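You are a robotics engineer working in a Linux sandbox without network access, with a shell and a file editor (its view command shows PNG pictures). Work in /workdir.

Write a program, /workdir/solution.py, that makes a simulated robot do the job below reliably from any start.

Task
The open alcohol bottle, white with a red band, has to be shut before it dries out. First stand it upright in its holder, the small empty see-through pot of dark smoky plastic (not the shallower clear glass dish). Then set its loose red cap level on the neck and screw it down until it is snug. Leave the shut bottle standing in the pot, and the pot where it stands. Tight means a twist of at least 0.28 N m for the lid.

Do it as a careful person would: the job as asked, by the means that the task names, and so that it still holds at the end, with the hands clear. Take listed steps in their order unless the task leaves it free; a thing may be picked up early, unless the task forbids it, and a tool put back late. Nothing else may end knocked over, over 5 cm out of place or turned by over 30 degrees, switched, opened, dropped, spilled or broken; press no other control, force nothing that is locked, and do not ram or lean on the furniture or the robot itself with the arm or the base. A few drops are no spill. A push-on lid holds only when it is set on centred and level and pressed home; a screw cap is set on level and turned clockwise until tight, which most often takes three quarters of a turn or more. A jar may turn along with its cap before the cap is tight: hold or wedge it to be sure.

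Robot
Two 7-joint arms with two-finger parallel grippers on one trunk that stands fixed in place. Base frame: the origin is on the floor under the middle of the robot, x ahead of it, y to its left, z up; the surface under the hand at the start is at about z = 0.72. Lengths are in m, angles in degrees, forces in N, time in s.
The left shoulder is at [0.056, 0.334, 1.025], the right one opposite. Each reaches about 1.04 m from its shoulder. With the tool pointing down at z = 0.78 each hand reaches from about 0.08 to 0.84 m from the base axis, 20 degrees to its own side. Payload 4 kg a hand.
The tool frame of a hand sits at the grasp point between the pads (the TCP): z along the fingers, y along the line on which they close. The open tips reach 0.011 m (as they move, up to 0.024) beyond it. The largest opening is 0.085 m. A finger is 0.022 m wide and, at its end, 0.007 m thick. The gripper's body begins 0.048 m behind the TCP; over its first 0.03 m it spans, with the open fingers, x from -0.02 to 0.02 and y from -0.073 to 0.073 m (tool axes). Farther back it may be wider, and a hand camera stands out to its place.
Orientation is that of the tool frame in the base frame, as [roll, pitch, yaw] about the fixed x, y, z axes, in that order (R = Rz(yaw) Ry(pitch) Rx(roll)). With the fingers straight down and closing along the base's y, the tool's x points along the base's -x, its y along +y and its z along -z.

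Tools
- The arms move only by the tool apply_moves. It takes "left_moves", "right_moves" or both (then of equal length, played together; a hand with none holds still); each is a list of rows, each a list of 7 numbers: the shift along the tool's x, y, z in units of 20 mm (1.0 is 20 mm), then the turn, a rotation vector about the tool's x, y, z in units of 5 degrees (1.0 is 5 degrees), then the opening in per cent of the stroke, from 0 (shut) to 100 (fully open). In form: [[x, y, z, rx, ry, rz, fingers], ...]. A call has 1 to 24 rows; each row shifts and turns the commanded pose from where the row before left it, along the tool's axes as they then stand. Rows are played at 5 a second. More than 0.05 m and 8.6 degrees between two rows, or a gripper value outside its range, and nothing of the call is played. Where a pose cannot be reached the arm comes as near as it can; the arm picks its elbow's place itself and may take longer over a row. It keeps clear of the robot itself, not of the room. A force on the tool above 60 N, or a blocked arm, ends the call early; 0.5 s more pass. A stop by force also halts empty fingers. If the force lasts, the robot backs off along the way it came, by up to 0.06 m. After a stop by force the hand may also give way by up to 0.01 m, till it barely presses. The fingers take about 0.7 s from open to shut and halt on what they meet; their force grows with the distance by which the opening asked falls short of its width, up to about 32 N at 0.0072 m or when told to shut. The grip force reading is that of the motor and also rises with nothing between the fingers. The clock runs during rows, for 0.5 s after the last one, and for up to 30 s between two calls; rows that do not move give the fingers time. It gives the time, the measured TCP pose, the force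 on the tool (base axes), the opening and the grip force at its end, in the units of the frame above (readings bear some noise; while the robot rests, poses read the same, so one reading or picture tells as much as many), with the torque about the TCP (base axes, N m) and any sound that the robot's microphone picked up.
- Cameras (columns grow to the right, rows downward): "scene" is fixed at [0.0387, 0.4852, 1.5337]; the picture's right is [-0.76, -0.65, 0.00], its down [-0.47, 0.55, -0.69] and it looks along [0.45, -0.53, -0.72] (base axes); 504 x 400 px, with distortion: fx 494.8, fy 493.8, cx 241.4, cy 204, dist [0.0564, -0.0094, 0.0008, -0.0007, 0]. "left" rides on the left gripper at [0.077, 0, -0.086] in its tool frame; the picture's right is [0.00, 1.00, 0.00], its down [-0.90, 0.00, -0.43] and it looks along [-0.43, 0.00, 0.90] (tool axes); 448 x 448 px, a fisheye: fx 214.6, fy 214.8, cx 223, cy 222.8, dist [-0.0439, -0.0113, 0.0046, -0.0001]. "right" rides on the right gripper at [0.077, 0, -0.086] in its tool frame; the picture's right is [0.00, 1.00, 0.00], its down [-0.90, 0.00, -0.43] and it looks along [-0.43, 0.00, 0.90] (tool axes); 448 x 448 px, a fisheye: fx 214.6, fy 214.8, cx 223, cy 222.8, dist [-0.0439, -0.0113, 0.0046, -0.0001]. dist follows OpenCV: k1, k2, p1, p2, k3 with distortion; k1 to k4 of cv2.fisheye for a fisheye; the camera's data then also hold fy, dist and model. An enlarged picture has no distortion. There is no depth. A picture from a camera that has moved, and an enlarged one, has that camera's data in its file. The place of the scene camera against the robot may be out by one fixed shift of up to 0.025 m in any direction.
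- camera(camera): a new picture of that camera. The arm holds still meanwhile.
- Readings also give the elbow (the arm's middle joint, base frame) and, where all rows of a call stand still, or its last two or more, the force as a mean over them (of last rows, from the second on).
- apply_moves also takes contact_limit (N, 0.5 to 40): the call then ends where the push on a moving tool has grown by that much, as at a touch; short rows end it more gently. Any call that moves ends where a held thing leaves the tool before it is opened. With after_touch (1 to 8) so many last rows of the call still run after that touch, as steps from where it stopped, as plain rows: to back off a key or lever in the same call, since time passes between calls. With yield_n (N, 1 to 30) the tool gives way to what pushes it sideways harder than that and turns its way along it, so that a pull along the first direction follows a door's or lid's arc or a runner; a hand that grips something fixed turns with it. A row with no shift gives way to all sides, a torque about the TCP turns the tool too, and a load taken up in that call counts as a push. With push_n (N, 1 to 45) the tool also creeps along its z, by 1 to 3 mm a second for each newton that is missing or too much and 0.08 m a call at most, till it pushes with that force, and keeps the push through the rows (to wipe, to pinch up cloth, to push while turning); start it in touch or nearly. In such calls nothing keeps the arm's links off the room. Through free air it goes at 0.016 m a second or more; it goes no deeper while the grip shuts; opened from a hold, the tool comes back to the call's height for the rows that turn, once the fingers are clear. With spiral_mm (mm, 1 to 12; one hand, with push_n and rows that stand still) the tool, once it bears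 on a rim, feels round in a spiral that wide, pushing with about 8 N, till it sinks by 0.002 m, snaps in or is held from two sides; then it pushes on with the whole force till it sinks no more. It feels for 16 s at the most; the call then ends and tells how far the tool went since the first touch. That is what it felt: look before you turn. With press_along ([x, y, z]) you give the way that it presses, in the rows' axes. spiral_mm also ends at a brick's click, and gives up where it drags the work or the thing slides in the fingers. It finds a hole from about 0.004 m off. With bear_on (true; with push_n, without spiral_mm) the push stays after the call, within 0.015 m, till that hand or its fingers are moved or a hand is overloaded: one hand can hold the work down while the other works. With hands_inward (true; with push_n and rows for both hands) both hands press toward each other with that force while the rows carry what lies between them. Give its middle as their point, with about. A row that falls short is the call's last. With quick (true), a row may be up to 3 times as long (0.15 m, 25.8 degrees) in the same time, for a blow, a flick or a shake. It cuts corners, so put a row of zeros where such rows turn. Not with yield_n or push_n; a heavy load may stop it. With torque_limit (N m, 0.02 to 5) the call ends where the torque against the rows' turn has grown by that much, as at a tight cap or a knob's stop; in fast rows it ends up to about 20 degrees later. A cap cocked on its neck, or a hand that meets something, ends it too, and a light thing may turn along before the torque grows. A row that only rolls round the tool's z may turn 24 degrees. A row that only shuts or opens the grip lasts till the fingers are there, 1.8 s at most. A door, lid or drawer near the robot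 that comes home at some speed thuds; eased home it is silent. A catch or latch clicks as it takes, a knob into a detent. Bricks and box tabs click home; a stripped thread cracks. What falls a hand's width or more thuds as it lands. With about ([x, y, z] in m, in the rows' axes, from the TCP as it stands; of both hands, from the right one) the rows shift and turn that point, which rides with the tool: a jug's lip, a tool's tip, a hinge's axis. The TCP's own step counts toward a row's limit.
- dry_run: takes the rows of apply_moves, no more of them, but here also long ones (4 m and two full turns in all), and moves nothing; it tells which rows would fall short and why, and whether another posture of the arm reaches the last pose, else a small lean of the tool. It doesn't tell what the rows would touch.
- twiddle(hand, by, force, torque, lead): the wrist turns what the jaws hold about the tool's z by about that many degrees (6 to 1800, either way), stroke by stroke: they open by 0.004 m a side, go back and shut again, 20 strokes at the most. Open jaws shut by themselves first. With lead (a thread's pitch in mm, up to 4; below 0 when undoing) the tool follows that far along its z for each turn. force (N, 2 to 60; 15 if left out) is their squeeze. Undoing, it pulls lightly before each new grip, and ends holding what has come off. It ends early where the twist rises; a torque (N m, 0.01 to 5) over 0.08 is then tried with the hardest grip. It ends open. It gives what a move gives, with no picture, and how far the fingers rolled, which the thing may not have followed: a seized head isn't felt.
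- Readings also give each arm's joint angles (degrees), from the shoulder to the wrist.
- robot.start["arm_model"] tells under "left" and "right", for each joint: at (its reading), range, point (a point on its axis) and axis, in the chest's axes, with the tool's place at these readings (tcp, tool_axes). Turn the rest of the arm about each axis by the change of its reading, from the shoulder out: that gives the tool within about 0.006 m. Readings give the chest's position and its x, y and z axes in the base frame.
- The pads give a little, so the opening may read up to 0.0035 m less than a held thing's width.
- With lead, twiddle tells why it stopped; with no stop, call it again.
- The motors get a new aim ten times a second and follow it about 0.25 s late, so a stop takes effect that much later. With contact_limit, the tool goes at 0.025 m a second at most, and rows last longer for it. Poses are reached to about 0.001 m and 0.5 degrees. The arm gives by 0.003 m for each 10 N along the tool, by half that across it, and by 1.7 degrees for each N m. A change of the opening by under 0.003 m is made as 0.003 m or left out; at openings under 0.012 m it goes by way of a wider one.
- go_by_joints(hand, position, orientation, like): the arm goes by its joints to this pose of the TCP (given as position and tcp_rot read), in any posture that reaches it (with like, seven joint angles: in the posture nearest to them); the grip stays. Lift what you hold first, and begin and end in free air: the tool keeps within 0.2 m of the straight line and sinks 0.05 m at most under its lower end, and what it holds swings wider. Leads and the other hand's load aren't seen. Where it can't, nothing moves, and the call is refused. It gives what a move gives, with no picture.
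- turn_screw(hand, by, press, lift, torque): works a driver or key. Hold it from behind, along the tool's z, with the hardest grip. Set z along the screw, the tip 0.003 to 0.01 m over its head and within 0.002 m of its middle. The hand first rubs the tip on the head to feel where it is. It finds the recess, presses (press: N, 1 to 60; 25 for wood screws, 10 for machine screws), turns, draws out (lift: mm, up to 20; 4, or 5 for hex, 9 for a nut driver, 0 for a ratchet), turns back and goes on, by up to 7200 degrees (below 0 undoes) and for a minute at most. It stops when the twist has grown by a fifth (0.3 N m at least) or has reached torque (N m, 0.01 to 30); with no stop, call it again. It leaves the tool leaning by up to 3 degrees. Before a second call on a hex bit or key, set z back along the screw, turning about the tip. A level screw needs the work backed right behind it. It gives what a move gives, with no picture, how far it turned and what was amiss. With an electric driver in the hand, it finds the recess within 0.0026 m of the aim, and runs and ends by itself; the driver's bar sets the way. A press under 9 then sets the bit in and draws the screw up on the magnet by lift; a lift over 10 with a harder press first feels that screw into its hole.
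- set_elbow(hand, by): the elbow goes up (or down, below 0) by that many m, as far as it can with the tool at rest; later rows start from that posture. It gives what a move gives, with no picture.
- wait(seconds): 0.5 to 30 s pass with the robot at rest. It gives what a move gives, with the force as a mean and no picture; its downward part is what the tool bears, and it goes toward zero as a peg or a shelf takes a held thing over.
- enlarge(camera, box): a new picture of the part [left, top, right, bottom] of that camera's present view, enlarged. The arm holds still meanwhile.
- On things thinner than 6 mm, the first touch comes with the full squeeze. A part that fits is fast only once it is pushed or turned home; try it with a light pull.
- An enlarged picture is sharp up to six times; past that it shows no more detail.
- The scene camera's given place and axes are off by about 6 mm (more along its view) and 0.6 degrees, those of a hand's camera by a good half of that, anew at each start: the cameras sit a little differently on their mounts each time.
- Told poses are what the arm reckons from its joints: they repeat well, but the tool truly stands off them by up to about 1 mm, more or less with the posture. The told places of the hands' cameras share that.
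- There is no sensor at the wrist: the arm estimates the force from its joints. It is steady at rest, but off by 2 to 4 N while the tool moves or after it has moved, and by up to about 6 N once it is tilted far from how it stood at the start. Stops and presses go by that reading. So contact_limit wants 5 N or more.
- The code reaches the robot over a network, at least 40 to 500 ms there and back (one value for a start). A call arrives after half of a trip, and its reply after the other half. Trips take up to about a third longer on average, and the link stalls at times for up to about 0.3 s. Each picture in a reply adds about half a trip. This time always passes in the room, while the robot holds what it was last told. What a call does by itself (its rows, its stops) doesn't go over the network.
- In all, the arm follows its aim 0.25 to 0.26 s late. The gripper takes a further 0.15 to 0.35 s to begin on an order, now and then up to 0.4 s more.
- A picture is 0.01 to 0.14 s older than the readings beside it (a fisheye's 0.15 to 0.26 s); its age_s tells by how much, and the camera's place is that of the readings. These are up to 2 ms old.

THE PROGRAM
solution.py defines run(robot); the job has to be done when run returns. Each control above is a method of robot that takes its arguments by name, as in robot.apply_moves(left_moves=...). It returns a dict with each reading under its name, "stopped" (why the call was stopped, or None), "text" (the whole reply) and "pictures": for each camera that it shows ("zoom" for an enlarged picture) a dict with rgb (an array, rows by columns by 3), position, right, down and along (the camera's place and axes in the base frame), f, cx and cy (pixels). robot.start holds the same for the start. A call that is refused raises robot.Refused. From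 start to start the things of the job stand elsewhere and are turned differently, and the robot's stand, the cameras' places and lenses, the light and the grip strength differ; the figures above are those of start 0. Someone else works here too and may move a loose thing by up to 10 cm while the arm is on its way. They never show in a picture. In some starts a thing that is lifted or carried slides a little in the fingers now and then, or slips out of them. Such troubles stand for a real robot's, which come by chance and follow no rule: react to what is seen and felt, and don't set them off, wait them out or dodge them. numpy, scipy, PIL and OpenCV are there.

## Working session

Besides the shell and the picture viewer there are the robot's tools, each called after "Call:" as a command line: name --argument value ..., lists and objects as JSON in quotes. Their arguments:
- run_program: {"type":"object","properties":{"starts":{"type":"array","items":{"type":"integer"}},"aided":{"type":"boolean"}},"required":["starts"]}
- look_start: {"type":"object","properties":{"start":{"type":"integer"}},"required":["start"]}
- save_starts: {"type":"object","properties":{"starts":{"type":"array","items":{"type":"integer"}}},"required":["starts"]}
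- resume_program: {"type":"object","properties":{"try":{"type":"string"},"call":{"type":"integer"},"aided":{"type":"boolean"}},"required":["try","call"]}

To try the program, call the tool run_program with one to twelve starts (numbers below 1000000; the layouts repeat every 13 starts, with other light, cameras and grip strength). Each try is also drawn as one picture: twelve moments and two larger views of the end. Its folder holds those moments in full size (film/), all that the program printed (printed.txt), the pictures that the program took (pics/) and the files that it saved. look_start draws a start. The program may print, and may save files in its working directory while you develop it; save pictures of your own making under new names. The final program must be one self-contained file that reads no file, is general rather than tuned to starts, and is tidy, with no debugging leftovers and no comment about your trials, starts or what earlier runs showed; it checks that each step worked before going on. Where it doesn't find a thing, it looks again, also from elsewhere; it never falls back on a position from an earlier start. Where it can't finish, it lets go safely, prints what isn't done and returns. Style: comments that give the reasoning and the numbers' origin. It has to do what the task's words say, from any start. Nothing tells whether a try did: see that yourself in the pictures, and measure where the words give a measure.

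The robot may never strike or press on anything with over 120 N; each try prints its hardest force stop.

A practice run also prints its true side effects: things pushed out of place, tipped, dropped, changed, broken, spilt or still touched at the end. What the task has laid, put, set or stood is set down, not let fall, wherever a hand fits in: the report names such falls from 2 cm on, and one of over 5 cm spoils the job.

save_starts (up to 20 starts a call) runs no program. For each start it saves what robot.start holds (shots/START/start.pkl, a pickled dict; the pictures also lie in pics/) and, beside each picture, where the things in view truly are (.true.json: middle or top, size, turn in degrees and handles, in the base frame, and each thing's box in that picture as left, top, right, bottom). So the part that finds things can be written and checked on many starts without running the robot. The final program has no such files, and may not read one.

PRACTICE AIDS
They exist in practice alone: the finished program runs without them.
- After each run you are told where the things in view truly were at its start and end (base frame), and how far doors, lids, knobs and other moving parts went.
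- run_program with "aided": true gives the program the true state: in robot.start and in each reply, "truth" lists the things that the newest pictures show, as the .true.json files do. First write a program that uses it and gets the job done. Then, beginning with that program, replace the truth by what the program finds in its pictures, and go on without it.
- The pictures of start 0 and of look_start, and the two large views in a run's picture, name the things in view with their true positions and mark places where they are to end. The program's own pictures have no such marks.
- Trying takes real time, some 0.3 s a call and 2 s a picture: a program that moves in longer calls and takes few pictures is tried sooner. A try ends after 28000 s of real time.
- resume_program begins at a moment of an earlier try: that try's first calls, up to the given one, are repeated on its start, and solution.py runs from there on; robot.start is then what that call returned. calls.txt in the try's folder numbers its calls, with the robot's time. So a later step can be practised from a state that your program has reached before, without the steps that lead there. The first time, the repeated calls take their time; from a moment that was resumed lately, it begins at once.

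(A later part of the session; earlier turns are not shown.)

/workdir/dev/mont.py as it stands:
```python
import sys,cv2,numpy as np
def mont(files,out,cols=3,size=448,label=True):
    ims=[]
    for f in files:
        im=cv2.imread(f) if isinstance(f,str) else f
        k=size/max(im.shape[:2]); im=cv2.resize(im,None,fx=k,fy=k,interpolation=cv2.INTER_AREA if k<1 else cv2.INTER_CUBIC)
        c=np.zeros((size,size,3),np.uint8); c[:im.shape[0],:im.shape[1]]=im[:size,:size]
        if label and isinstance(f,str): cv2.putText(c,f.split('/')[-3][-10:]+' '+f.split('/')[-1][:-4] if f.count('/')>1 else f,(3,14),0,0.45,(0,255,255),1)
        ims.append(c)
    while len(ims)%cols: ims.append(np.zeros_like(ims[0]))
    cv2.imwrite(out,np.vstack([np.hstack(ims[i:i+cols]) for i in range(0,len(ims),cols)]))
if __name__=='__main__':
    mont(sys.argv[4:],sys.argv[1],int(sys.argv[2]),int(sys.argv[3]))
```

```bash
cd /workdir; cat dev/part3.py; cat dev/wrap.py
```

```text
# ------------------------------------------------------------------------------------------- job

BOTTLE_GRIP = 0.1035  # TCP over the foot: as deep as the gripper's body (0.048 behind it) allows
CARRY_FOOT_Z = BENCH + POT_H + 0.009  # the open bottle is carried no higher than the pot's rim demands
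CAP_ON_Z = 0.1385  # the cap's foot over the bottle's when it lies on the thread: 0.0095 under the mouth
PITCH = 0.004  # the cap sinks this far in a turn
TIGHT = 0.28  # N m, from the task
LOOKOUTS = ((0.40, 0.25), (0.40, -0.20), (0.56, 0.05), (0.33, 0.0), (0.50, 0.42), (0.52, -0.30))
ATTEMPTS = 4

Roles = namedtuple('Roles', 'worker holder approach')
Carry = namedtuple('Carry', 'margin hand tilt take leave')


class Job:
    def __init__(self, robot):
        self.robot = robot
        self.hands = Hand(robot, 'left'), Hand(robot, 'right')
        self.places = {}  # where things were last seen to stand
        self.attempt = 0  # a step that is tried again comes at its thing from another side
        self.roles = None
        self.holding = False  # whether the holder is down beside the bottle

    # -- finding things

    def other(self, hand):
        return self.hands[hand is self.hands[0]]

    def note(self, hand, pic, name):
        """Look for a thing in a view and remember its place; True if it was seen."""
        foot = hand.find(pic, name, self.places.get(name))
        if foot is not None:
            self.places[name] = at(foot, BENCH)
        return foot is not None

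    def survey(self, *needed, wanted=()):
        """Find those of the things that have no place yet: from where the hands are, then from elsewhere."""
        def views():
            yield from self.hands
            for xy in LOOKOUTS:
                hand, p = self.hands[xy[1] < 0.1], at(xy, 1.04)
                self.other(hand).park()
                hand.travel(p, hand.azimuth_for(p, 50 + 60 * self.attempt))
                yield hand

        def missing(names):
            return [name for name in names if name not in self.places]

        for hand in views() if missing(needed + wanted) else ():
            pic = hand.look()
            for name in missing(needed + wanted):
                self.note(hand, pic, name)
            if not missing(needed + wanted):
                break
        if missing(needed):
            raise Trouble(f'the {missing(needed)[0]} was not found')

    def calibrate(self, hand):
        """Learn how far the camera sits from its told place, which is several millimetres.

        The hand rolls in thirds of a turn above a thing. The camera's error turns with it, so the
        mean of the three sightings is the thing's true place, and what is left over is the error.
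        """
        for _ in range(ATTEMPTS):
            if hand.mount is not None:
                return
            name = max((n for n in ('bottle', 'cap', 'pot') if n in self.places),
                       key=lambda n: min(hand.ease(at(self.places[n], TRAVEL_Z), attitude(0, 0)), 0.01))
            p = at(self.places[name], LOOK_Z)
            hand.travel(p, hand.azimuth_for(p, 60))
            feet, frames = [], []
            for roll in (60, 180, 300):
                hand.move(p, hand.azimuth_for(p, roll))
                pic = hand.look()
                feet.append(hand.find(pic, name, p))
                frames.append(hand.R)
                if feet[-1] is None or apart(feet[-1], p) > 0.025:
                    break
            else:
                in_pot = name == 'bottle' and behind_smoke(pic, feet[-1])
                foot = at(np.mean(feet, 0), BENCH + POT_FLOOR * in_pot)
                errors = np.array([R.T @ (foot - seen) for R, seen in zip(frames, feet)])
                if errors.std(0).max() < 0.002:  # otherwise the thing was moved meanwhile
                    hand.mount, self.places[name] = errors.mean(0), at(foot, BENCH)
                    return
            del self.places[name]
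            self.survey(name)
            self.other(hand).park()
        raise Trouble(f'the {hand.name} camera could not be calibrated')

    # -- planning

    def posts(self, *names):
        """The things as upright posts; a bottle is three: body, cone and neck with cap."""
        bottle = ((BODY_R, 0.11), (0.02, 0.125), (CAP_R, 0.157))
        return [(self.places[name] + h * UP, r) for name in names if name in self.places
                for r, h in (bottle if name.endswith('bottle') else (SIZES[name],))]

    @staticmethod
    def margin(hand, p, azimuth, tilt, opening, posts):
        """The least of the hand's margins of reach and of clearance on its way down to p."""
        R = attitude(azimuth, tilt)
        return min(ROOMY, hand.ease(p, R), hand.ease(at(p, TRAVEL_Z), R),
                   *(clearance(p + dz * UP, R, opening, posts) for dz in (0, 0.03, 0.06, 0.1)))

    def best_grasp(self, hand, p, tilt, opening, posts, liked):
        """Margin and azimuth of the roomiest way down to p; among equals, the roll nearest to liked."""
        return max((self.margin(hand, p, hand.azimuth_for(p, roll), tilt, opening, posts) - 2e-5 * abs(roll - liked),
                    hand.azimuth_for(p, roll)) for roll in ROLLS)

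    def plan_roles(self, bottle):
        """Which hand holds the bottle at that place, and from where: best from its own side and the front."""
        def margin(roles):
            R, back = attitude(roles.approach + 180, SIDE_TILT), 0.05 * heading(roles.approach)
            p = at(bottle, SIDE_GRIP_Z)
            return min(0.04, roles.worker.ease(at(bottle, 0.95), attitude(0, 0)),
                       *(roles.holder.ease(q, R) for q in (p, p - back, at(p - back, TRAVEL_Z))),
                       *(clearance(q, R, 0.085, self.posts('water bottle')) for q in (p, p - back))
                       ) - 5e-5 * abs(abs(roles.approach) - 65)

        return max((Roles(self.other(holder), holder, -holder.side * angle)
                    for holder in self.hands for angle in range(30, 106, 5)), key=margin)

    def leave_bottle(self, hand, tilt):
        """Margin and azimuth for lowering the bottle into the pot.

        The hand first stops short of the pot with its camera above it. That spot is best on the
        robot's side of the pot, since taller things stand at the back of the bench.
        """
        pot, posts = self.places['pot'], self.posts('water bottle')
        p = at(pot, BENCH + POT_FLOOR + BOTTLE_GRIP)

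        def rated(azimuth):
            spot = at(pot + 0.077 * heading(azimuth), CARRY_FOOT_Z + BOTTLE_GRIP)
            return min(self.margin(hand, p, azimuth, tilt, 0.085, posts), self.margin(hand, spot, azimuth, tilt, 0.052, posts),
                       *(apart(spot, top) - r - BODY_R for top, r in posts)) - 0.1 * abs(spot[0] - min(pot[0], 0.42))

        return max((rated(hand.azimuth_for(p, roll)), hand.azimuth_for(p, roll)) for roll in ROLLS)

    def plan_bottle(self):
        """The hand and attitudes to carry the bottle with: upright and with the worker, if there is room."""
        worker, plans = self.plan_roles(self.places['pot']).worker, []
        for hand in self.hands:
            for tilt in (0, 15, 30):
                there, leave = self.leave_bottle(hand, tilt)
                here, take = self.best_grasp(hand, self.places['bottle'] + BOTTLE_GRIP * UP, tilt, 0.085,
                                             self.posts('water bottle', 'pot'), 60 + 70 * self.attempt)
                plans.append(Carry(min(here, there) - 2e-4 * tilt + 0.012 * (hand is worker), hand, tilt, take, leave))
        return max(plans, key=lambda plan: plan.margin)

    def plan_cap(self):
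        """The attitudes to carry the cap with.

        Over the neck the fingers stand left and right of the cap as the holder sees it, so that its
        camera has a free view, and a tilted hand leans away from the holder.
        """
        bottle, worker, plans = self.places['bottle'], self.roles.worker, []
        leave = worker.azimuth_for(bottle, worker.roll_for(bottle, self.roles.approach + 180))
        for tilt in (0, 15, 30):
            here, take = self.best_grasp(worker, at(self.places['cap'], self.cap_grip_z(tilt)), tilt, 0.051,
                                         self.posts('water bottle', 'bottle', 'pot'), 240 - 70 * self.attempt)
            there = self.margin(worker, at(bottle, 0.89), leave, tilt, 0.051, self.posts('water bottle'))
            plans.append(Carry(min(here, there) - 2e-4 * tilt, worker, tilt, take, leave))
        return max(plans, key=lambda plan: plan.margin)

    @staticmethod
    def cap_grip_z(tilt):
        """The TCP's height with the lowest corner of the finger tips 3 mm above the bench."""
        return BENCH + 0.003 + FINGER_TIP * np.cos(np.radians(tilt)) + 0.01 * np.sin(np.radians(tilt))

    def way_round(self, start, end):
        """Waypoints for the carried bottle that give the water bottle a wide berth."""
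        if 'water bottle' not in self.places:
            return [end]
        water = self.places['water bottle']

        def rated(way):
            legs = list(zip([start] + way, way))
            points = np.vstack([np.linspace(a, b, 20) for a, b in legs])
            # Bottle and swinging fingers need 0.11 between the two axes.
            return np.minimum(apart(points, water) - 0.11, 0).sum() - 0.05 * sum(apart(a, b) for a, b in legs)

        vias = [start + d * heading(a) for d in (0.08, 0.16) for a in range(0, 360, 30)]
        return max([[end]] + [[via, end] for via in vias if 0.32 < via[0] < max(start[0], end[0])], key=rated)

    # -- handling

    def reach_for(self, name, plan, look_z, opening, also):
        """Bring a hand above a thing and look again, until it is found where the plan assumed it.

        Someone may have moved it, or one of the other things that the plan rests on, on the way.
        """
        for _ in range(ATTEMPTS):
            self.survey(name)
            hand = plan().hand
            self.other(hand).park()
            self.calibrate(hand)
            carry, before = plan(), dict(self.places)
            if carry.hand is not hand:
                continue
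            hand.open(opening)
            for z in sorted({LOOK_Z, look_z}, reverse=True):
                p = at(self.places[name], z)
                if z == LOOK_Z:
                    hand.travel(p, carry.take, carry.tilt)
                else:
                    hand.move(p, speed=0.1)
                pic = hand.look()
                if not self.note(hand, pic, name):
                    del self.places[name]
                    hand.rise(TRAVEL_Z)
                    break
                for other in also if z == LOOK_Z else ():
                    self.note(hand, pic, other)
                if any(apart(self.places[n], before[n]) > 0.015 for n in before):
                    break
            else:
                return carry
        raise Trouble(f'the {name} was not found in the same place twice')

    def take(self, hand, name, p):
        if not hand.lower(p):
            raise Trouble(f'the fingers met something on their way down to the {name}')
        hand.shut_on(name)
        hand.source = hand.p, hand.azimuth, hand.tilt

    def bottle_in_pot(self, hand):
        """Look down on the bottle: does it stand upright, and inside the pot?"""
        pic = hand.look()
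        if not self.note(hand, pic, 'bottle'):
            del self.places['bottle']
            raise Trouble('the bottle is not seen standing upright')
        if not behind_smoke(pic, self.places['bottle'] + POT_FLOOR * UP):
            return False
        self.places['pot'] = self.places['bottle']
        return True

    def stand_bottle(self):
        self.survey('bottle', 'pot', wanted=() if self.attempt else ('water bottle',))
        carry = self.reach_for('bottle', self.plan_bottle, LOOK_Z, 100.0, also=('water bottle', 'pot'))
        hand = carry.hand
        if apart(self.places['bottle'], self.places['pot']) < 0.02 and self.bottle_in_pot(hand):
            return
        self.take(hand, 'bottle', self.places['bottle'] + BOTTLE_GRIP * UP)
        z = CARRY_FOOT_Z + BOTTLE_GRIP
        hand.move(at(hand.p, z), speed=0.04)
        bottle = hand.held('bottle', hand.p - BOTTLE_GRIP * UP)
        if apart(bottle.foot, hand.p) > 0.01:
            raise Trouble('the bottle hangs askew in the fingers')

        for _ in range(ATTEMPTS):  # carry it slowly to where the camera looks straight into the pot
            pot, azimuth = self.places['pot'], self.leave_bottle(hand, carry.tilt)[1]
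            way = self.way_round(hand.p, at(pot + 0.077 * heading(azimuth), hand.p[2] + CARRY_FOOT_Z - bottle.foot[2]))
            drop = hand.p[2] - bottle.foot[2]
            for p in way:
                hand.move(p, azimuth if p is way[-1] else None, speed=0.06)
            bottle = hand.held('bottle', hand.p - drop * UP)
            if not self.note(hand, hand.look(), 'pot'):
                del self.places['pot']
                raise Trouble('the pot is no longer to be seen')
            if apart(self.places['pot'], pot) < 0.02:
                break
        else:
            raise Trouble('the pot was not found in the same place twice')

        # Pot and bottle are measured by the same camera, so its errors cancel; the play is 2.8 mm.
        pot = self.places['pot']
        hand.move(hand.p + (CARRY_FOOT_Z - (foot := bottle.foot)[2]) * UP, speed=0.04)
        foot = at(foot, CARRY_FOOT_Z)
        for _ in range(3):
            self.align(hand, Pose(foot, bottle.axis), at(pot, CARRY_FOOT_Z))
            bottle = hand.held('bottle', at(pot, CARRY_FOOT_Z))
            foot = bottle.foot
            if apart(foot, pot) < 0.0015 and lean(bottle.axis) < 2:
                break
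        if not hand.lower(hand.p + at(pot, BENCH + POT_FLOOR) - foot, beyond=0.006):
            raise Trouble('the bottle met something on its way into the pot')
        hand.open()
        hand.rise(LOOK_Z)
        self.places['bottle'] = pot
        if not self.bottle_in_pot(hand):
            del self.places['pot']
            raise Trouble('the bottle stands outside the pot')

    @staticmethod
    def align(hand, pose, foot, speed=0.04):
        """Move so that the held thing's foot comes to foot, and right it if it has swung between the pads."""
        swing = np.degrees(np.arcsin(pose.axis @ heading(hand.azimuth)))
        tilt = hand.tilt + (np.clip(swing, -15, 15) if abs(swing) > 1.5 else 0)
        turn = attitude(hand.azimuth, tilt) @ attitude(hand.azimuth, hand.tilt).T
        hand.move(foot + turn @ (hand.p - pose.foot), tilt=tilt, speed=speed)

    def hold_bottle(self):
        """Grip the bottle from the side, after a look that it still stands where it did."""
        _, holder, approach = self.roles
        bottle = self.places['bottle'] + POT_FLOOR * UP
        ready = at(bottle - 0.05 * heading(approach), TRAVEL_Z)
        holder.open()
        holder.travel(ready, approach + 180, SIDE_TILT)
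        self.holding = True
        if not holder.lower(at(ready, SIDE_GRIP_Z + 0.1)) or not holder.lower(at(ready, SIDE_GRIP_Z)):
            raise Trouble('the holder met something on its way down')
        holder.mount = None
        seen = holder.measure(holder.look(), 'bottle', bottle, lean_sd=0.5)
        if not seen or apart(seen.foot, bottle) > 0.015:
            del self.places['bottle']
            raise Trouble('the bottle no longer stands where it was put')
        holder.mount = holder.R.T @ (bottle - seen.foot)
        # The TCP stops 4 mm short of the axis, as the finger tips advance while they shut.
        holder.move(at(bottle - 0.004 * heading(approach), SIDE_GRIP_Z), speed=0.05)
        holder.shut_on('bottle')

    def neck_and_cap(self, hand, bottle, cap):
        """Fit both in one enlarged picture, so that the camera's own errors cancel between them."""
        zoom = hand.enlarge(hand.look(), bottle.foot, CAP_R, BAND[0], cap.foot[2] + CAP_H - bottle.foot[2])
        reach = 0.008 if hand is self.roles.holder else 0.004
        return (fit_edges(zoom, 'bottle', bottle, 0.003, 1.0, reach), fit_edges(zoom, 'cap', cap, 0.005, 3.0, reach),
                unit(cap.foot - zoom['position']))

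    def cap_over_mouth(self, cap_foot):
        """The pose of the cap with its foot counted from the middle of the bottle's mouth.

        A camera is sure to about 0.1 mm across its line of sight but only to 1 mm along it. The
        holder's looks level and the worker's steeply down, so together they fix all three axes.
        """
        worker, holder, _ = self.roles
        holder.call('wait', seconds=0.5)  # pictures are up to 0.26 s old
        bottle, cap = Pose(self.places['bottle'] + POT_FLOOR * UP, UP), Pose(cap_foot, UP)
        weights, total, axes = np.zeros((3, 3)), np.zeros(3), []
        for hand in (holder, worker):
            seen_bottle, seen_cap, sight = self.neck_and_cap(hand, bottle, cap)
            if seen_bottle and seen_cap:
                bottle, cap = seen_bottle, seen_cap
                weight = np.eye(3) - 0.97 * np.outer(sight, sight)
                weights, total = weights + weight, total + weight @ (cap.foot - bottle.foot - MOUTH_Z * bottle.axis)
                axes.append(cap.axis)
            elif hand is holder:
                raise Trouble('the cap is not seen at the neck')
        return Pose(np.linalg.solve(weights, total), axes[0])

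    def set_cap(self):
        self.survey('bottle')
        self.roles = worker, holder, approach = self.plan_roles(self.places['bottle'])
        carry = self.reach_for('cap', self.plan_cap, BENCH + 0.09, 60.0, also=('water bottle', 'bottle'))
        self.take(worker, 'cap', at(self.places['cap'], self.cap_grip_z(carry.tilt)))
        drop = worker.p[2] - BENCH
        worker.move(at(worker.p, LOOK_Z + 0.015), speed=0.06)

        # The worker waits beyond the bottle while the holder comes in.
        bottle = self.places['bottle']
        worker.move(at(bottle + 0.12 * heading(approach), LOOK_Z + 0.015), carry.leave, speed=0.1)
        self.hold_bottle()
        mouth = at(bottle, BENCH + POT_FLOOR + MOUTH_Z)
        self.align(worker, worker.held('cap', worker.p - drop * UP), at(mouth, worker.p[2] - drop), speed=0.1)
        self.align(worker, worker.held('cap', worker.p - drop * UP), mouth + 0.008 * UP)

        # The cap passes the rim only within about 1 mm. If it lands on the rim although it looked
        # centred, the aim is shifted a little along the holder's line of sight, the least sure axis.
        above = 0.008 * UP
        for nudge in (0, 0, 0.0008, -0.0008, 0.0016, -0.0016):
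            for height in (0.003, 0.002, 0.002):
                cap = self.cap_over_mouth(mouth + above)
                above = height * UP + nudge * heading(approach)
                if apart(cap.foot, above) < 0.0003 and cap.foot[2] < 0.004 and lean(cap.axis) < 2:
                    above = cap.foot
                    break
                self.align(worker, Pose(mouth + cap.foot, cap.axis), mouth + above, speed=0.02)
            start = worker.p
            if worker.lower(start + (CAP_ON_Z - MOUTH_Z - above[2]) * UP, beyond=0.005, speed=0.01):
                # Let go only of a cap that is seen to sit on the thread: off the rim it would fall.
                if self.cap_over_mouth(mouth + above + worker.p - start).foot[2] < -0.006:
                    worker.open(60.0)
                    del self.places['cap']
                    return
            worker.move(start, speed=0.02)
        raise Trouble('the cap keeps landing on the rim of the neck')

    def twist(self):
        """The torque on the cap as the mean of what the two arms feel, apart from their unknown bias."""
        worker, holder, _ = self.roles
        return (worker.reply[f'{worker.name}_moment'][2] - worker.reply[f'{holder.name}_moment'][2]) / 2

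    def settled_twist(self):
        readings = []
        for _ in range(3):
            self.roles.worker.call('wait', seconds=0.5)
            readings.append(self.twist())
        return np.mean(readings)

    def turn_cap(self, stroke):
        """Turn clockwise by up to stroke, following the thread down; True once the twist has clearly risen.

        The arms' torque readings drift by 0.2 N m or so as the wrist turns, so the twist is counted
        from what was read a little earlier. The cap goes from slack to snug within 30 degrees.
        """
        worker, turned, readings, firm_at = self.roles.worker, 0, [(-30, self.settled_twist())], None
        twist = 0.0
        while turned < stroke:
            step = 4 if twist > 0.15 else 8
            worker.play([[0, 0, PITCH * step / 360 / 0.02, 0, 0, step / 5]])
            turned, worker.azimuth = turned + step, worker.azimuth - step
            slack = [value for angle, value in readings if angle <= (firm_at or turned) - 24][-4:]
            readings.append((turned, self.twist()))
            twist = np.mean([value for _, value in readings[-2:]]) - np.median(slack)
            firm_at = (firm_at or turned) if twist > (0.2 if firm_at else TIGHT) else None
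            # Weak fingers slip on the cap before the twist reaches the full mark.
            if twist > 1.8 * TIGHT or (firm_at and turned >= firm_at + 24):
                return True
        return False

    def tighten(self):
        """Turn the cap until the twist that both arms feel, and lose on letting go, is well over TIGHT."""
        if not self.holding:
            self.survey('bottle')
            self.roles = self.plan_roles(self.places['bottle'])
            self.roles.worker.park()
            self.hold_bottle()
            p = at(self.places['bottle'], LOOK_Z)
            self.roles.worker.open(60.0)
            self.roles.worker.travel(p, self.roles.worker.azimuth_for(p, 180))
        worker, holder, _ = self.roles
        mouth = at(self.places['bottle'], BENCH + POT_FLOOR + MOUTH_Z)
        sunk = CAP_ON_Z - MOUTH_Z
        for _ in range(6):
            worker.rise(LOOK_Z)
            # Clockwise is towards lower azimuths: begin at the end of the wrist's range that leaves 310 degrees.
            worker.move(at(mouth, LOOK_Z), worker.azimuth_for(mouth, 180 + 155 * worker.side), 0)
            cap = worker.measure(worker.look(), 'cap', mouth + sunk * UP, height_sd=0.001, lean_sd=0.5)
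            if not cap or apart(cap.foot, mouth) > 0.008:
                raise Trouble('the cap is not seen on the neck')
            if not worker.lower(cap.foot + (FINGER_TIP + 0.002) * UP):
                raise Trouble('the fingers met something on their way down to the cap')
            worker.shut_on('cap')
            risen = self.turn_cap(304)
            loaded = self.settled_twist()
            worker.open(60.0)
            # Neither arm moves while the fingers open, so their bias drops out of this difference.
            twist = loaded - self.settled_twist()
            worker.rise(LOOK_Z)
            bottle, cap, _ = self.neck_and_cap(holder, Pose(mouth - MOUTH_Z * UP, UP), Pose(mouth + sunk * UP, UP))
            if not (bottle and cap) or lean(cap.axis) > 4:
                raise Trouble('the cap is not seen level on the neck')
            sunk = cap.foot[2] - bottle.foot[2] - MOUTH_Z
            # A cap that is merely jammed would not have sunk along the thread.
            if risen and twist > 1.3 * TIGHT and sunk < CAP_ON_Z - MOUTH_Z - PITCH / 4:
                print(f'The cap is tight, at a twist of about {twist:.2f} N m.')
                return
        raise Trouble('the cap does not come tight')

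    def clear_hands(self):
        """Let go safely: a thing still held goes back where it was taken, and both hands withdraw upward."""
        for hand in self.hands:
            if hand.source:
                self.put_down(hand)
        if self.holding:
            worker, holder, approach = self.roles
            worker.open(60.0)
            worker.rise(LOOK_Z)
            worker.park()
            holder.open()
            holder.move(at(self.places.get('bottle', holder.p) - 0.055 * heading(approach), holder.p[2]), speed=0.05)
            holder.park()
            self.holding = False
        for hand in self.hands:
            hand.open(max(hand.grip, 60.0))
            hand.rise(TRAVEL_Z)

    def put_down(self, hand):
        p, azimuth, tilt = hand.source
        is_bottle, slipped = hand.width > 2 * CAP_R + 0.005, abs(hand.read('opening') - hand.width) > 0.004
        hand.width = None
        if not slipped:
            z = CARRY_FOOT_Z + BOTTLE_GRIP + 0.01 if is_bottle else LOOK_Z + 0.015
            if apart(hand.p, p) > 0.01:
                hand.rise(z)
                for q in self.way_round(hand.p, at(p, z)):
                    hand.move(q, azimuth, tilt, speed=0.06)
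            hand.lower(p, beyond=0.005)
        elif is_bottle and hand.read('opening') > NECK_R:
            # The fingers have caught the neck; the bottle may hang from them by a little.
            hand.lower(at(hand.p, BENCH + MOUTH_Z - 0.01))
        hand.open(100.0 if is_bottle else 60.0)
        hand.rise(TRAVEL_Z)
        self.places.pop('bottle' if is_bottle else 'cap', None)

    def check_result(self):
        self.clear_hands()
        worker = self.roles.worker
        self.survey('bottle')
        p = at(self.places['bottle'], LOOK_Z + 0.03)
        self.other(worker).park()
        worker.travel(p, worker.azimuth_for(p, 90 + 60 * self.attempt))
        if not self.bottle_in_pot(worker):
            raise Trouble('the bottle does not stand in the pot')
        worker.rise(TRAVEL_Z)


def run(robot):
    job = Job(robot)
    steps = [('standing the bottle in the pot', job.stand_bottle), ('setting the cap on', job.set_cap),
             ('screwing the cap tight', job.tighten), ('the last check', job.check_result)]
    for index, (what, step) in enumerate(steps):
        for job.attempt in range(ATTEMPTS):
            try:
                step()
                break
            except (Trouble, robot.Refused) as trouble:
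                print(f'While {what}: {trouble}.')
                try:
                    job.clear_hands()
                except (Trouble, robot.Refused) as further:
                    print(f'While letting go: {further}.')
        else:
            print('Not done: ' + ', '.join(left for left, _ in steps[index:]) + '.')
            return
    print('Done: the shut bottle stands in its pot.')


# ===== development wrapper =====
import pickle as _pk, sys as _sys, traceback as _tb, warnings as _w
_w.simplefilter('ignore')
_T = {}; _n = [0]; _f = [None]; _clock = [0]
def _log(*a): print('%6.1f' % _clock[0], *a, file=_f[0], flush=True)
def _upd(r):
    _clock[0] = r.get('clock', _clock[0])
    for t in r.get('truth', []):
        n = {'alcohol bottle': 'bottle', 'smoky plastic pot': 'pot', 'distilled water bottle': 'water'}.get(t['name'])
        if t['name'] == 'lid' and not (t['centre'][2] == 0.863 and t['yaw'] == -90): n = 'cap'
        if n: _T[n] = t
def _truth(): return ' '.join('%s %s y%d t%d' % (n[0], _T[n]['centre'], _T[n]['yaw'], _T[n]['tilt']) for n in ('bottle', 'cap', 'pot') if n in _T)
def _where():
    return '>'.join(f.name for f in _tb.extract_stack()[:-2] if f.name[0] not in '_<' and f.name not in ('run', 'play', 'call', 'main', 'corrected'))[-48:]
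class _Robot:
    def __init__(s, r): s._r = r; s.start = r.start; s.Refused = r.Refused; _upd(r.start)
    def __getattr__(s, k):
        def f(**kw):
            r = getattr(s._r, k)(**kw); _upd(r)
            if k not in ('camera', 'enlarge'):
                h = kw.get('hand') or ('left' if 'left_moves' in kw else 'right' if 'right_moves' in kw else None)
                extra = [(x, r[x]) for x in r if not x.startswith(('left_', 'right_', 'chest', 'stopped')) and x not in ('text', 'truth', 'pictures', 'clock') and 'joints allow' not in x]
                if h: _log(h[0], _where(), r[h+'_position'], 'yaw', r[h+'_tcp_rot'][2], 'F', r[h+'_ft_force'], 'Mz', r['left_moment'][2], r['right_moment'][2], 'op', r[h+'_opening'], r[h+'_grasp_force'], 'q', np.round(r[h+'_joint angles']).astype(int).tolist(), 'el %.2f' % r[h+'_elbow'][2], ('STOP '+r['stopped'][:75]) if r['stopped'] else '', extra or '', _truth())
            return r
        return f
_corr = Hand.corrected
def _corrected(s, pic):
    pic = _corr(s, pic); _n[0] += 1
    _pk.dump(dict(tag=_where(), pic=pic, truth=dict(_T), tool=(s.p, s.R), hand=s.name), open('p%03d.pkl' % _n[0], 'wb'))
    return pic
Hand.corrected = _corrected
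def _fmt(v):
    if v is None: return 'None'
    if isinstance(v, Pose): return '%s lean %.1f' % (np.round(v.foot*1e3, 1).tolist(), lean(v.axis))
    if isinstance(v, Hand): return v.name
    if isinstance(v, np.ndarray): return str(np.round(v*1e3, 1).tolist())
    if isinstance(v, (tuple, list)): return '(' + ', '.join(map(_fmt, v)) + ')'
    if isinstance(v, float): return '%.3f' % v
    return str(v)
def _trace(owner, name, label=lambda a: ''):
    g = owner[name] if isinstance(owner, dict) else getattr(owner, name)
    def _g(*a, **k):
        v = g(*a, **k); _log('   #', name, label(a), 'p%03d' % _n[0], _fmt(v)); return v
    if isinstance(owner, dict): owner[name] = _g
    else: setattr(owner, name, _g)
_trace(globals(), 'fit_edges', lambda a: a[1]); _trace(globals(), 'fit_pot'); _trace(globals(), 'candidates', lambda a: a[1]); _trace(globals(), 'behind_smoke')
for _k in ('plan_bottle', 'plan_cap', 'cap_over_mouth', 'settled_twist', 'turn_cap'): _trace(Job, _k)
_trace(Job, 'calibrate', lambda a: _fmt(a[1].mount))
_run = run
def run(robot):
    _f[0] = open('log.txt', 'w')
    _run(_Robot(robot))
```

```bash
cd /workdir; cat dev/kshow.py; cat dev/data.py; grep -n '#' runs/014_start5/log.txt | head -70; cat runs/014_start3/printed.txt
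```

```text
import sys,pickle,glob,cv2,numpy as np
sys.path.insert(0,'dev')
from mont import mont
out,cols,size=sys.argv[1],int(sys.argv[2]),int(sys.argv[3])
ims=[]
for f in sys.argv[4:]:
    d=pickle.load(open(f,'rb')); im=np.ascontiguousarray(d['pic']['rgb'][...,::-1]).copy()
    cv2.putText(im,f.split('/')[-2][4:]+' '+f.split('/')[-1][:-4],(3,16),0,0.55,(0,255,255),1); ims.append(im)
mont(ims,out,cols,size)
import pickle,json,glob,numpy as np
def start(s):
    st=pickle.load(open(f'/workdir/shots/{s}/start.pkl','rb'))
    T={}; lids=[]
    for c in ['scene','left','right']:
        for t in json.load(open(f'/workdir/shots/{s}/pics/000_{c}.true.json'))['things']:
            n={'alcohol bottle':'bottle','smoky plastic pot':'pot','dark jar':'pot','distilled water bottle':'water','glass dish':'dish'}.get(t['name'])
            p=np.array(t.get('centre',t.get('top')))
            if t['name']=='lid' and p[2]<.75: n='cap'
            if n: T[n]=p
    return st,T
def kept(tag):
    for f in sorted(glob.glob(f'/workdir/runs/*/k[0-9][0-9][0-9]_{tag}.pkl')):
        d=pickle.load(open(f,'rb')); d['file']=f.split('/')[-2][4:]+'/'+f.split('/')[-1][:4]
        d['T']={n:np.array(t.get('centre',t.get('top'))) for n,t in d['truth'].items()}
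        yield d
1:   0.0    # candidates bottle p001 ([380.0, -96.0, 720.0], [364.0, -148.0, 720.0])
2:   0.0    # fit_edges bottle p002 [380.8, -94.7, 725.6] lean 1.3
3:   0.0    # candidates pot p002 ([472.0, 380.0, 720.0], [748.0, -28.0, 720.0], [480.0, 420.0, 720.0])
4:   0.0    # fit_pot  p003 [474.3, 377.3, 720.0] lean 0.0
5:   0.0    # candidates water bottle p003 ([596.0, -120.0, 720.0])
6:   0.0    # fit_edges water bottle p004 [595.7, -118.7, 722.6] lean 0.8
7:   0.0    # plan_bottle  p004 (0.041, left, 0, 6.746, 140.824)
13:  13.0    # candidates bottle p005 ([380.0, -96.0, 720.0])
14:  13.0    # fit_edges bottle p006 [381.5, -94.8, 721.3] lean 0.2
16:  18.3    # candidates bottle p007 ([384.0, -92.0, 720.0])
17:  18.3    # fit_edges bottle p008 [383.4, -90.1, 721.7] lean 0.2
19:  23.6    # candidates bottle p009 ([380.0, -92.0, 720.0])
20:  23.6    # fit_edges bottle p010 [378.4, -90.9, 721.4] lean 0.3
21:  23.6    # behind_smoke  p010 False
22:  23.6    # calibrate [0.1, 2.9, 1.5] p010 None
23:  23.6    # plan_bottle  p010 (0.041, left, 0, 6.948, 140.824)
28:  40.5    # candidates bottle p011 ([380.0, -92.0, 720.0])
29:  40.5    # fit_edges bottle p012 [381.0, -92.0, 719.7] lean 0.2
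30:  40.5    # candidates water bottle p012 ([592.0, -116.0, 720.0])
31:  40.5    # fit_edges water bottle p013 [596.8, -115.1, 718.1] lean 0.4
32:  40.5    # candidates pot p013 ([472.0, 380.0, 720.0], [524.0, 68.0, 720.0], [732.0, 208.0, 720.0])
33:  40.5    # fit_pot  p014 [473.8, 381.2, 716.4] lean 0.0
37:  52.0    # fit_edges bottle p016 [381.4, -91.2, 776.4] lean 0.2
40:  61.5    # fit_edges bottle p018 [423.7, 319.8, 780.1] lean 0.3
41:  61.5    # candidates pot p019 ([476.0, 380.0, 720.0], [408.0, -120.0, 720.0], [408.0, -68.0, 720.0])
42:  61.5    # fit_pot  p020 [474.0, 380.0, 719.0] lean 0.0
45:  67.3    # fit_edges bottle p022 [474.1, 380.2, 779.7] lean 0.5
49:  75.2    # candidates bottle p023 ([472.0, 380.0, 720.0])
50:  75.2    # fit_edges bottle p024 [468.8, 377.0, 723.2] lean 2.5
51:  75.2    # behind_smoke  p024 False
55:  79.7    # candidates pot p025 ([268.0, 220.0, 720.0], [592.0, -240.0, 720.0], [308.0, 260.0, 720.0])
56:  79.7    # fit_pot  p026 None
57:  79.7    # fit_pot  p027 None
58:  79.7    # fit_pot  p028 None
59:  79.7    # candidates pot p029 ([276.0, 224.0, 720.0], [416.0, -28.0, 720.0], [336.0, -100.0, 720.0])
60:  79.7    # fit_pot  p030 None
61:  79.7    # fit_pot  p031 None
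62:  79.7    # fit_pot  p032 None
65:  90.7    # candidates pot p033 ([460.0, 356.0, 720.0], [584.0, 596.0, 720.0], [564.0, 520.0, 720.0])
66:  90.7    # fit_pot  p034 [464.9, 359.1, 721.8] lean 0.0
67:  90.7    # plan_bottle  p034 (0.042, left, 0, 140.868, 123.402)
68:  90.7    # calibrate [0.1, 2.9, 1.5] p034 None
69:  90.7    # plan_bottle  p034 (0.042, left, 0, 140.868, 123.402)
73:  96.9    # candidates bottle p035 ([476.0, 380.0, 720.0])
74:  96.9    # fit_edges bottle p036 [471.9, 385.8, 723.1] lean 2.8
75:  96.9    # candidates water bottle p036 ()
76:  96.9    # candidates pot p036 ([300.0, 180.0, 720.0], [260.0, 156.0, 720.0], [332.0, 204.0, 720.0])
77:  96.9    # fit_pot  p037 None
78:  96.9    # fit_pot  p038 None
79:  96.9    # fit_pot  p039 None
83: 109.2    # fit_edges bottle p041 [475.2, 382.1, 779.5] lean 0.7
85: 112.3    # fit_edges bottle p043 [424.8, 419.6, 779.5] lean 0.5
86: 112.3    # candidates pot p044 ([472.0, 376.0, 720.0], [308.0, 240.0, 720.0], [272.0, -228.0, 720.0])
87: 112.3    # fit_pot  p045 [473.8, 380.5, 720.0] lean 0.0
89: 118.3    # fit_edges bottle p047 [427.7, 323.8, 777.5] lean 0.4
90: 118.3    # candidates pot p048 ([476.0, 380.0, 720.0], [396.0, -112.0, 720.0], [420.0, -68.0, 720.0])
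91: 118.3    # fit_pot  p049 [474.2, 380.0, 719.0] lean 0.0
94: 124.2    # fit_edges bottle p051 [473.5, 381.0, 779.8] lean 0.4
98: 132.1    # candidates bottle p052 ([476.0, 380.0, 720.0])
99: 132.1    # fit_edges bottle p053 [472.9, 374.3, 723.4] lean 2.5
100: 132.1    # behind_smoke  p053 False
104: 136.6    # candidates pot p054 ([584.0, -216.0, 720.0], [264.0, 212.0, 720.0], [588.0, -276.0, 720.0])
105: 136.6    # fit_pot  p055 None
106: 136.6    # fit_pot  p056 None
107: 136.6    # fit_pot  p057 None
108: 136.6    # candidates pot p058 ([364.0, -28.0, 720.0], [300.0, 512.0, 720.0], [376.0, -68.0, 720.0])
109: 136.6    # fit_pot  p059 None
110: 136.6    # fit_pot  p060 None
111: 136.6    # fit_pot  p061 None
114: 145.7    # candidates pot p062 ([260.0, 536.0, 720.0], [572.0, 604.0, 720.0], [336.0, -436.0, 720.0])
While standing the bottle in the pot: the bottle stands outside the pot.
While standing the bottle in the pot: the bottle stands outside the pot.
While standing the bottle in the pot: the bottle is not seen standing upright.
While standing the bottle in the pot: the bottle was not found in the same place twice.
Not done: standing the bottle in the pot, setting the cap on, screwing the cap tight, the last check.
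```

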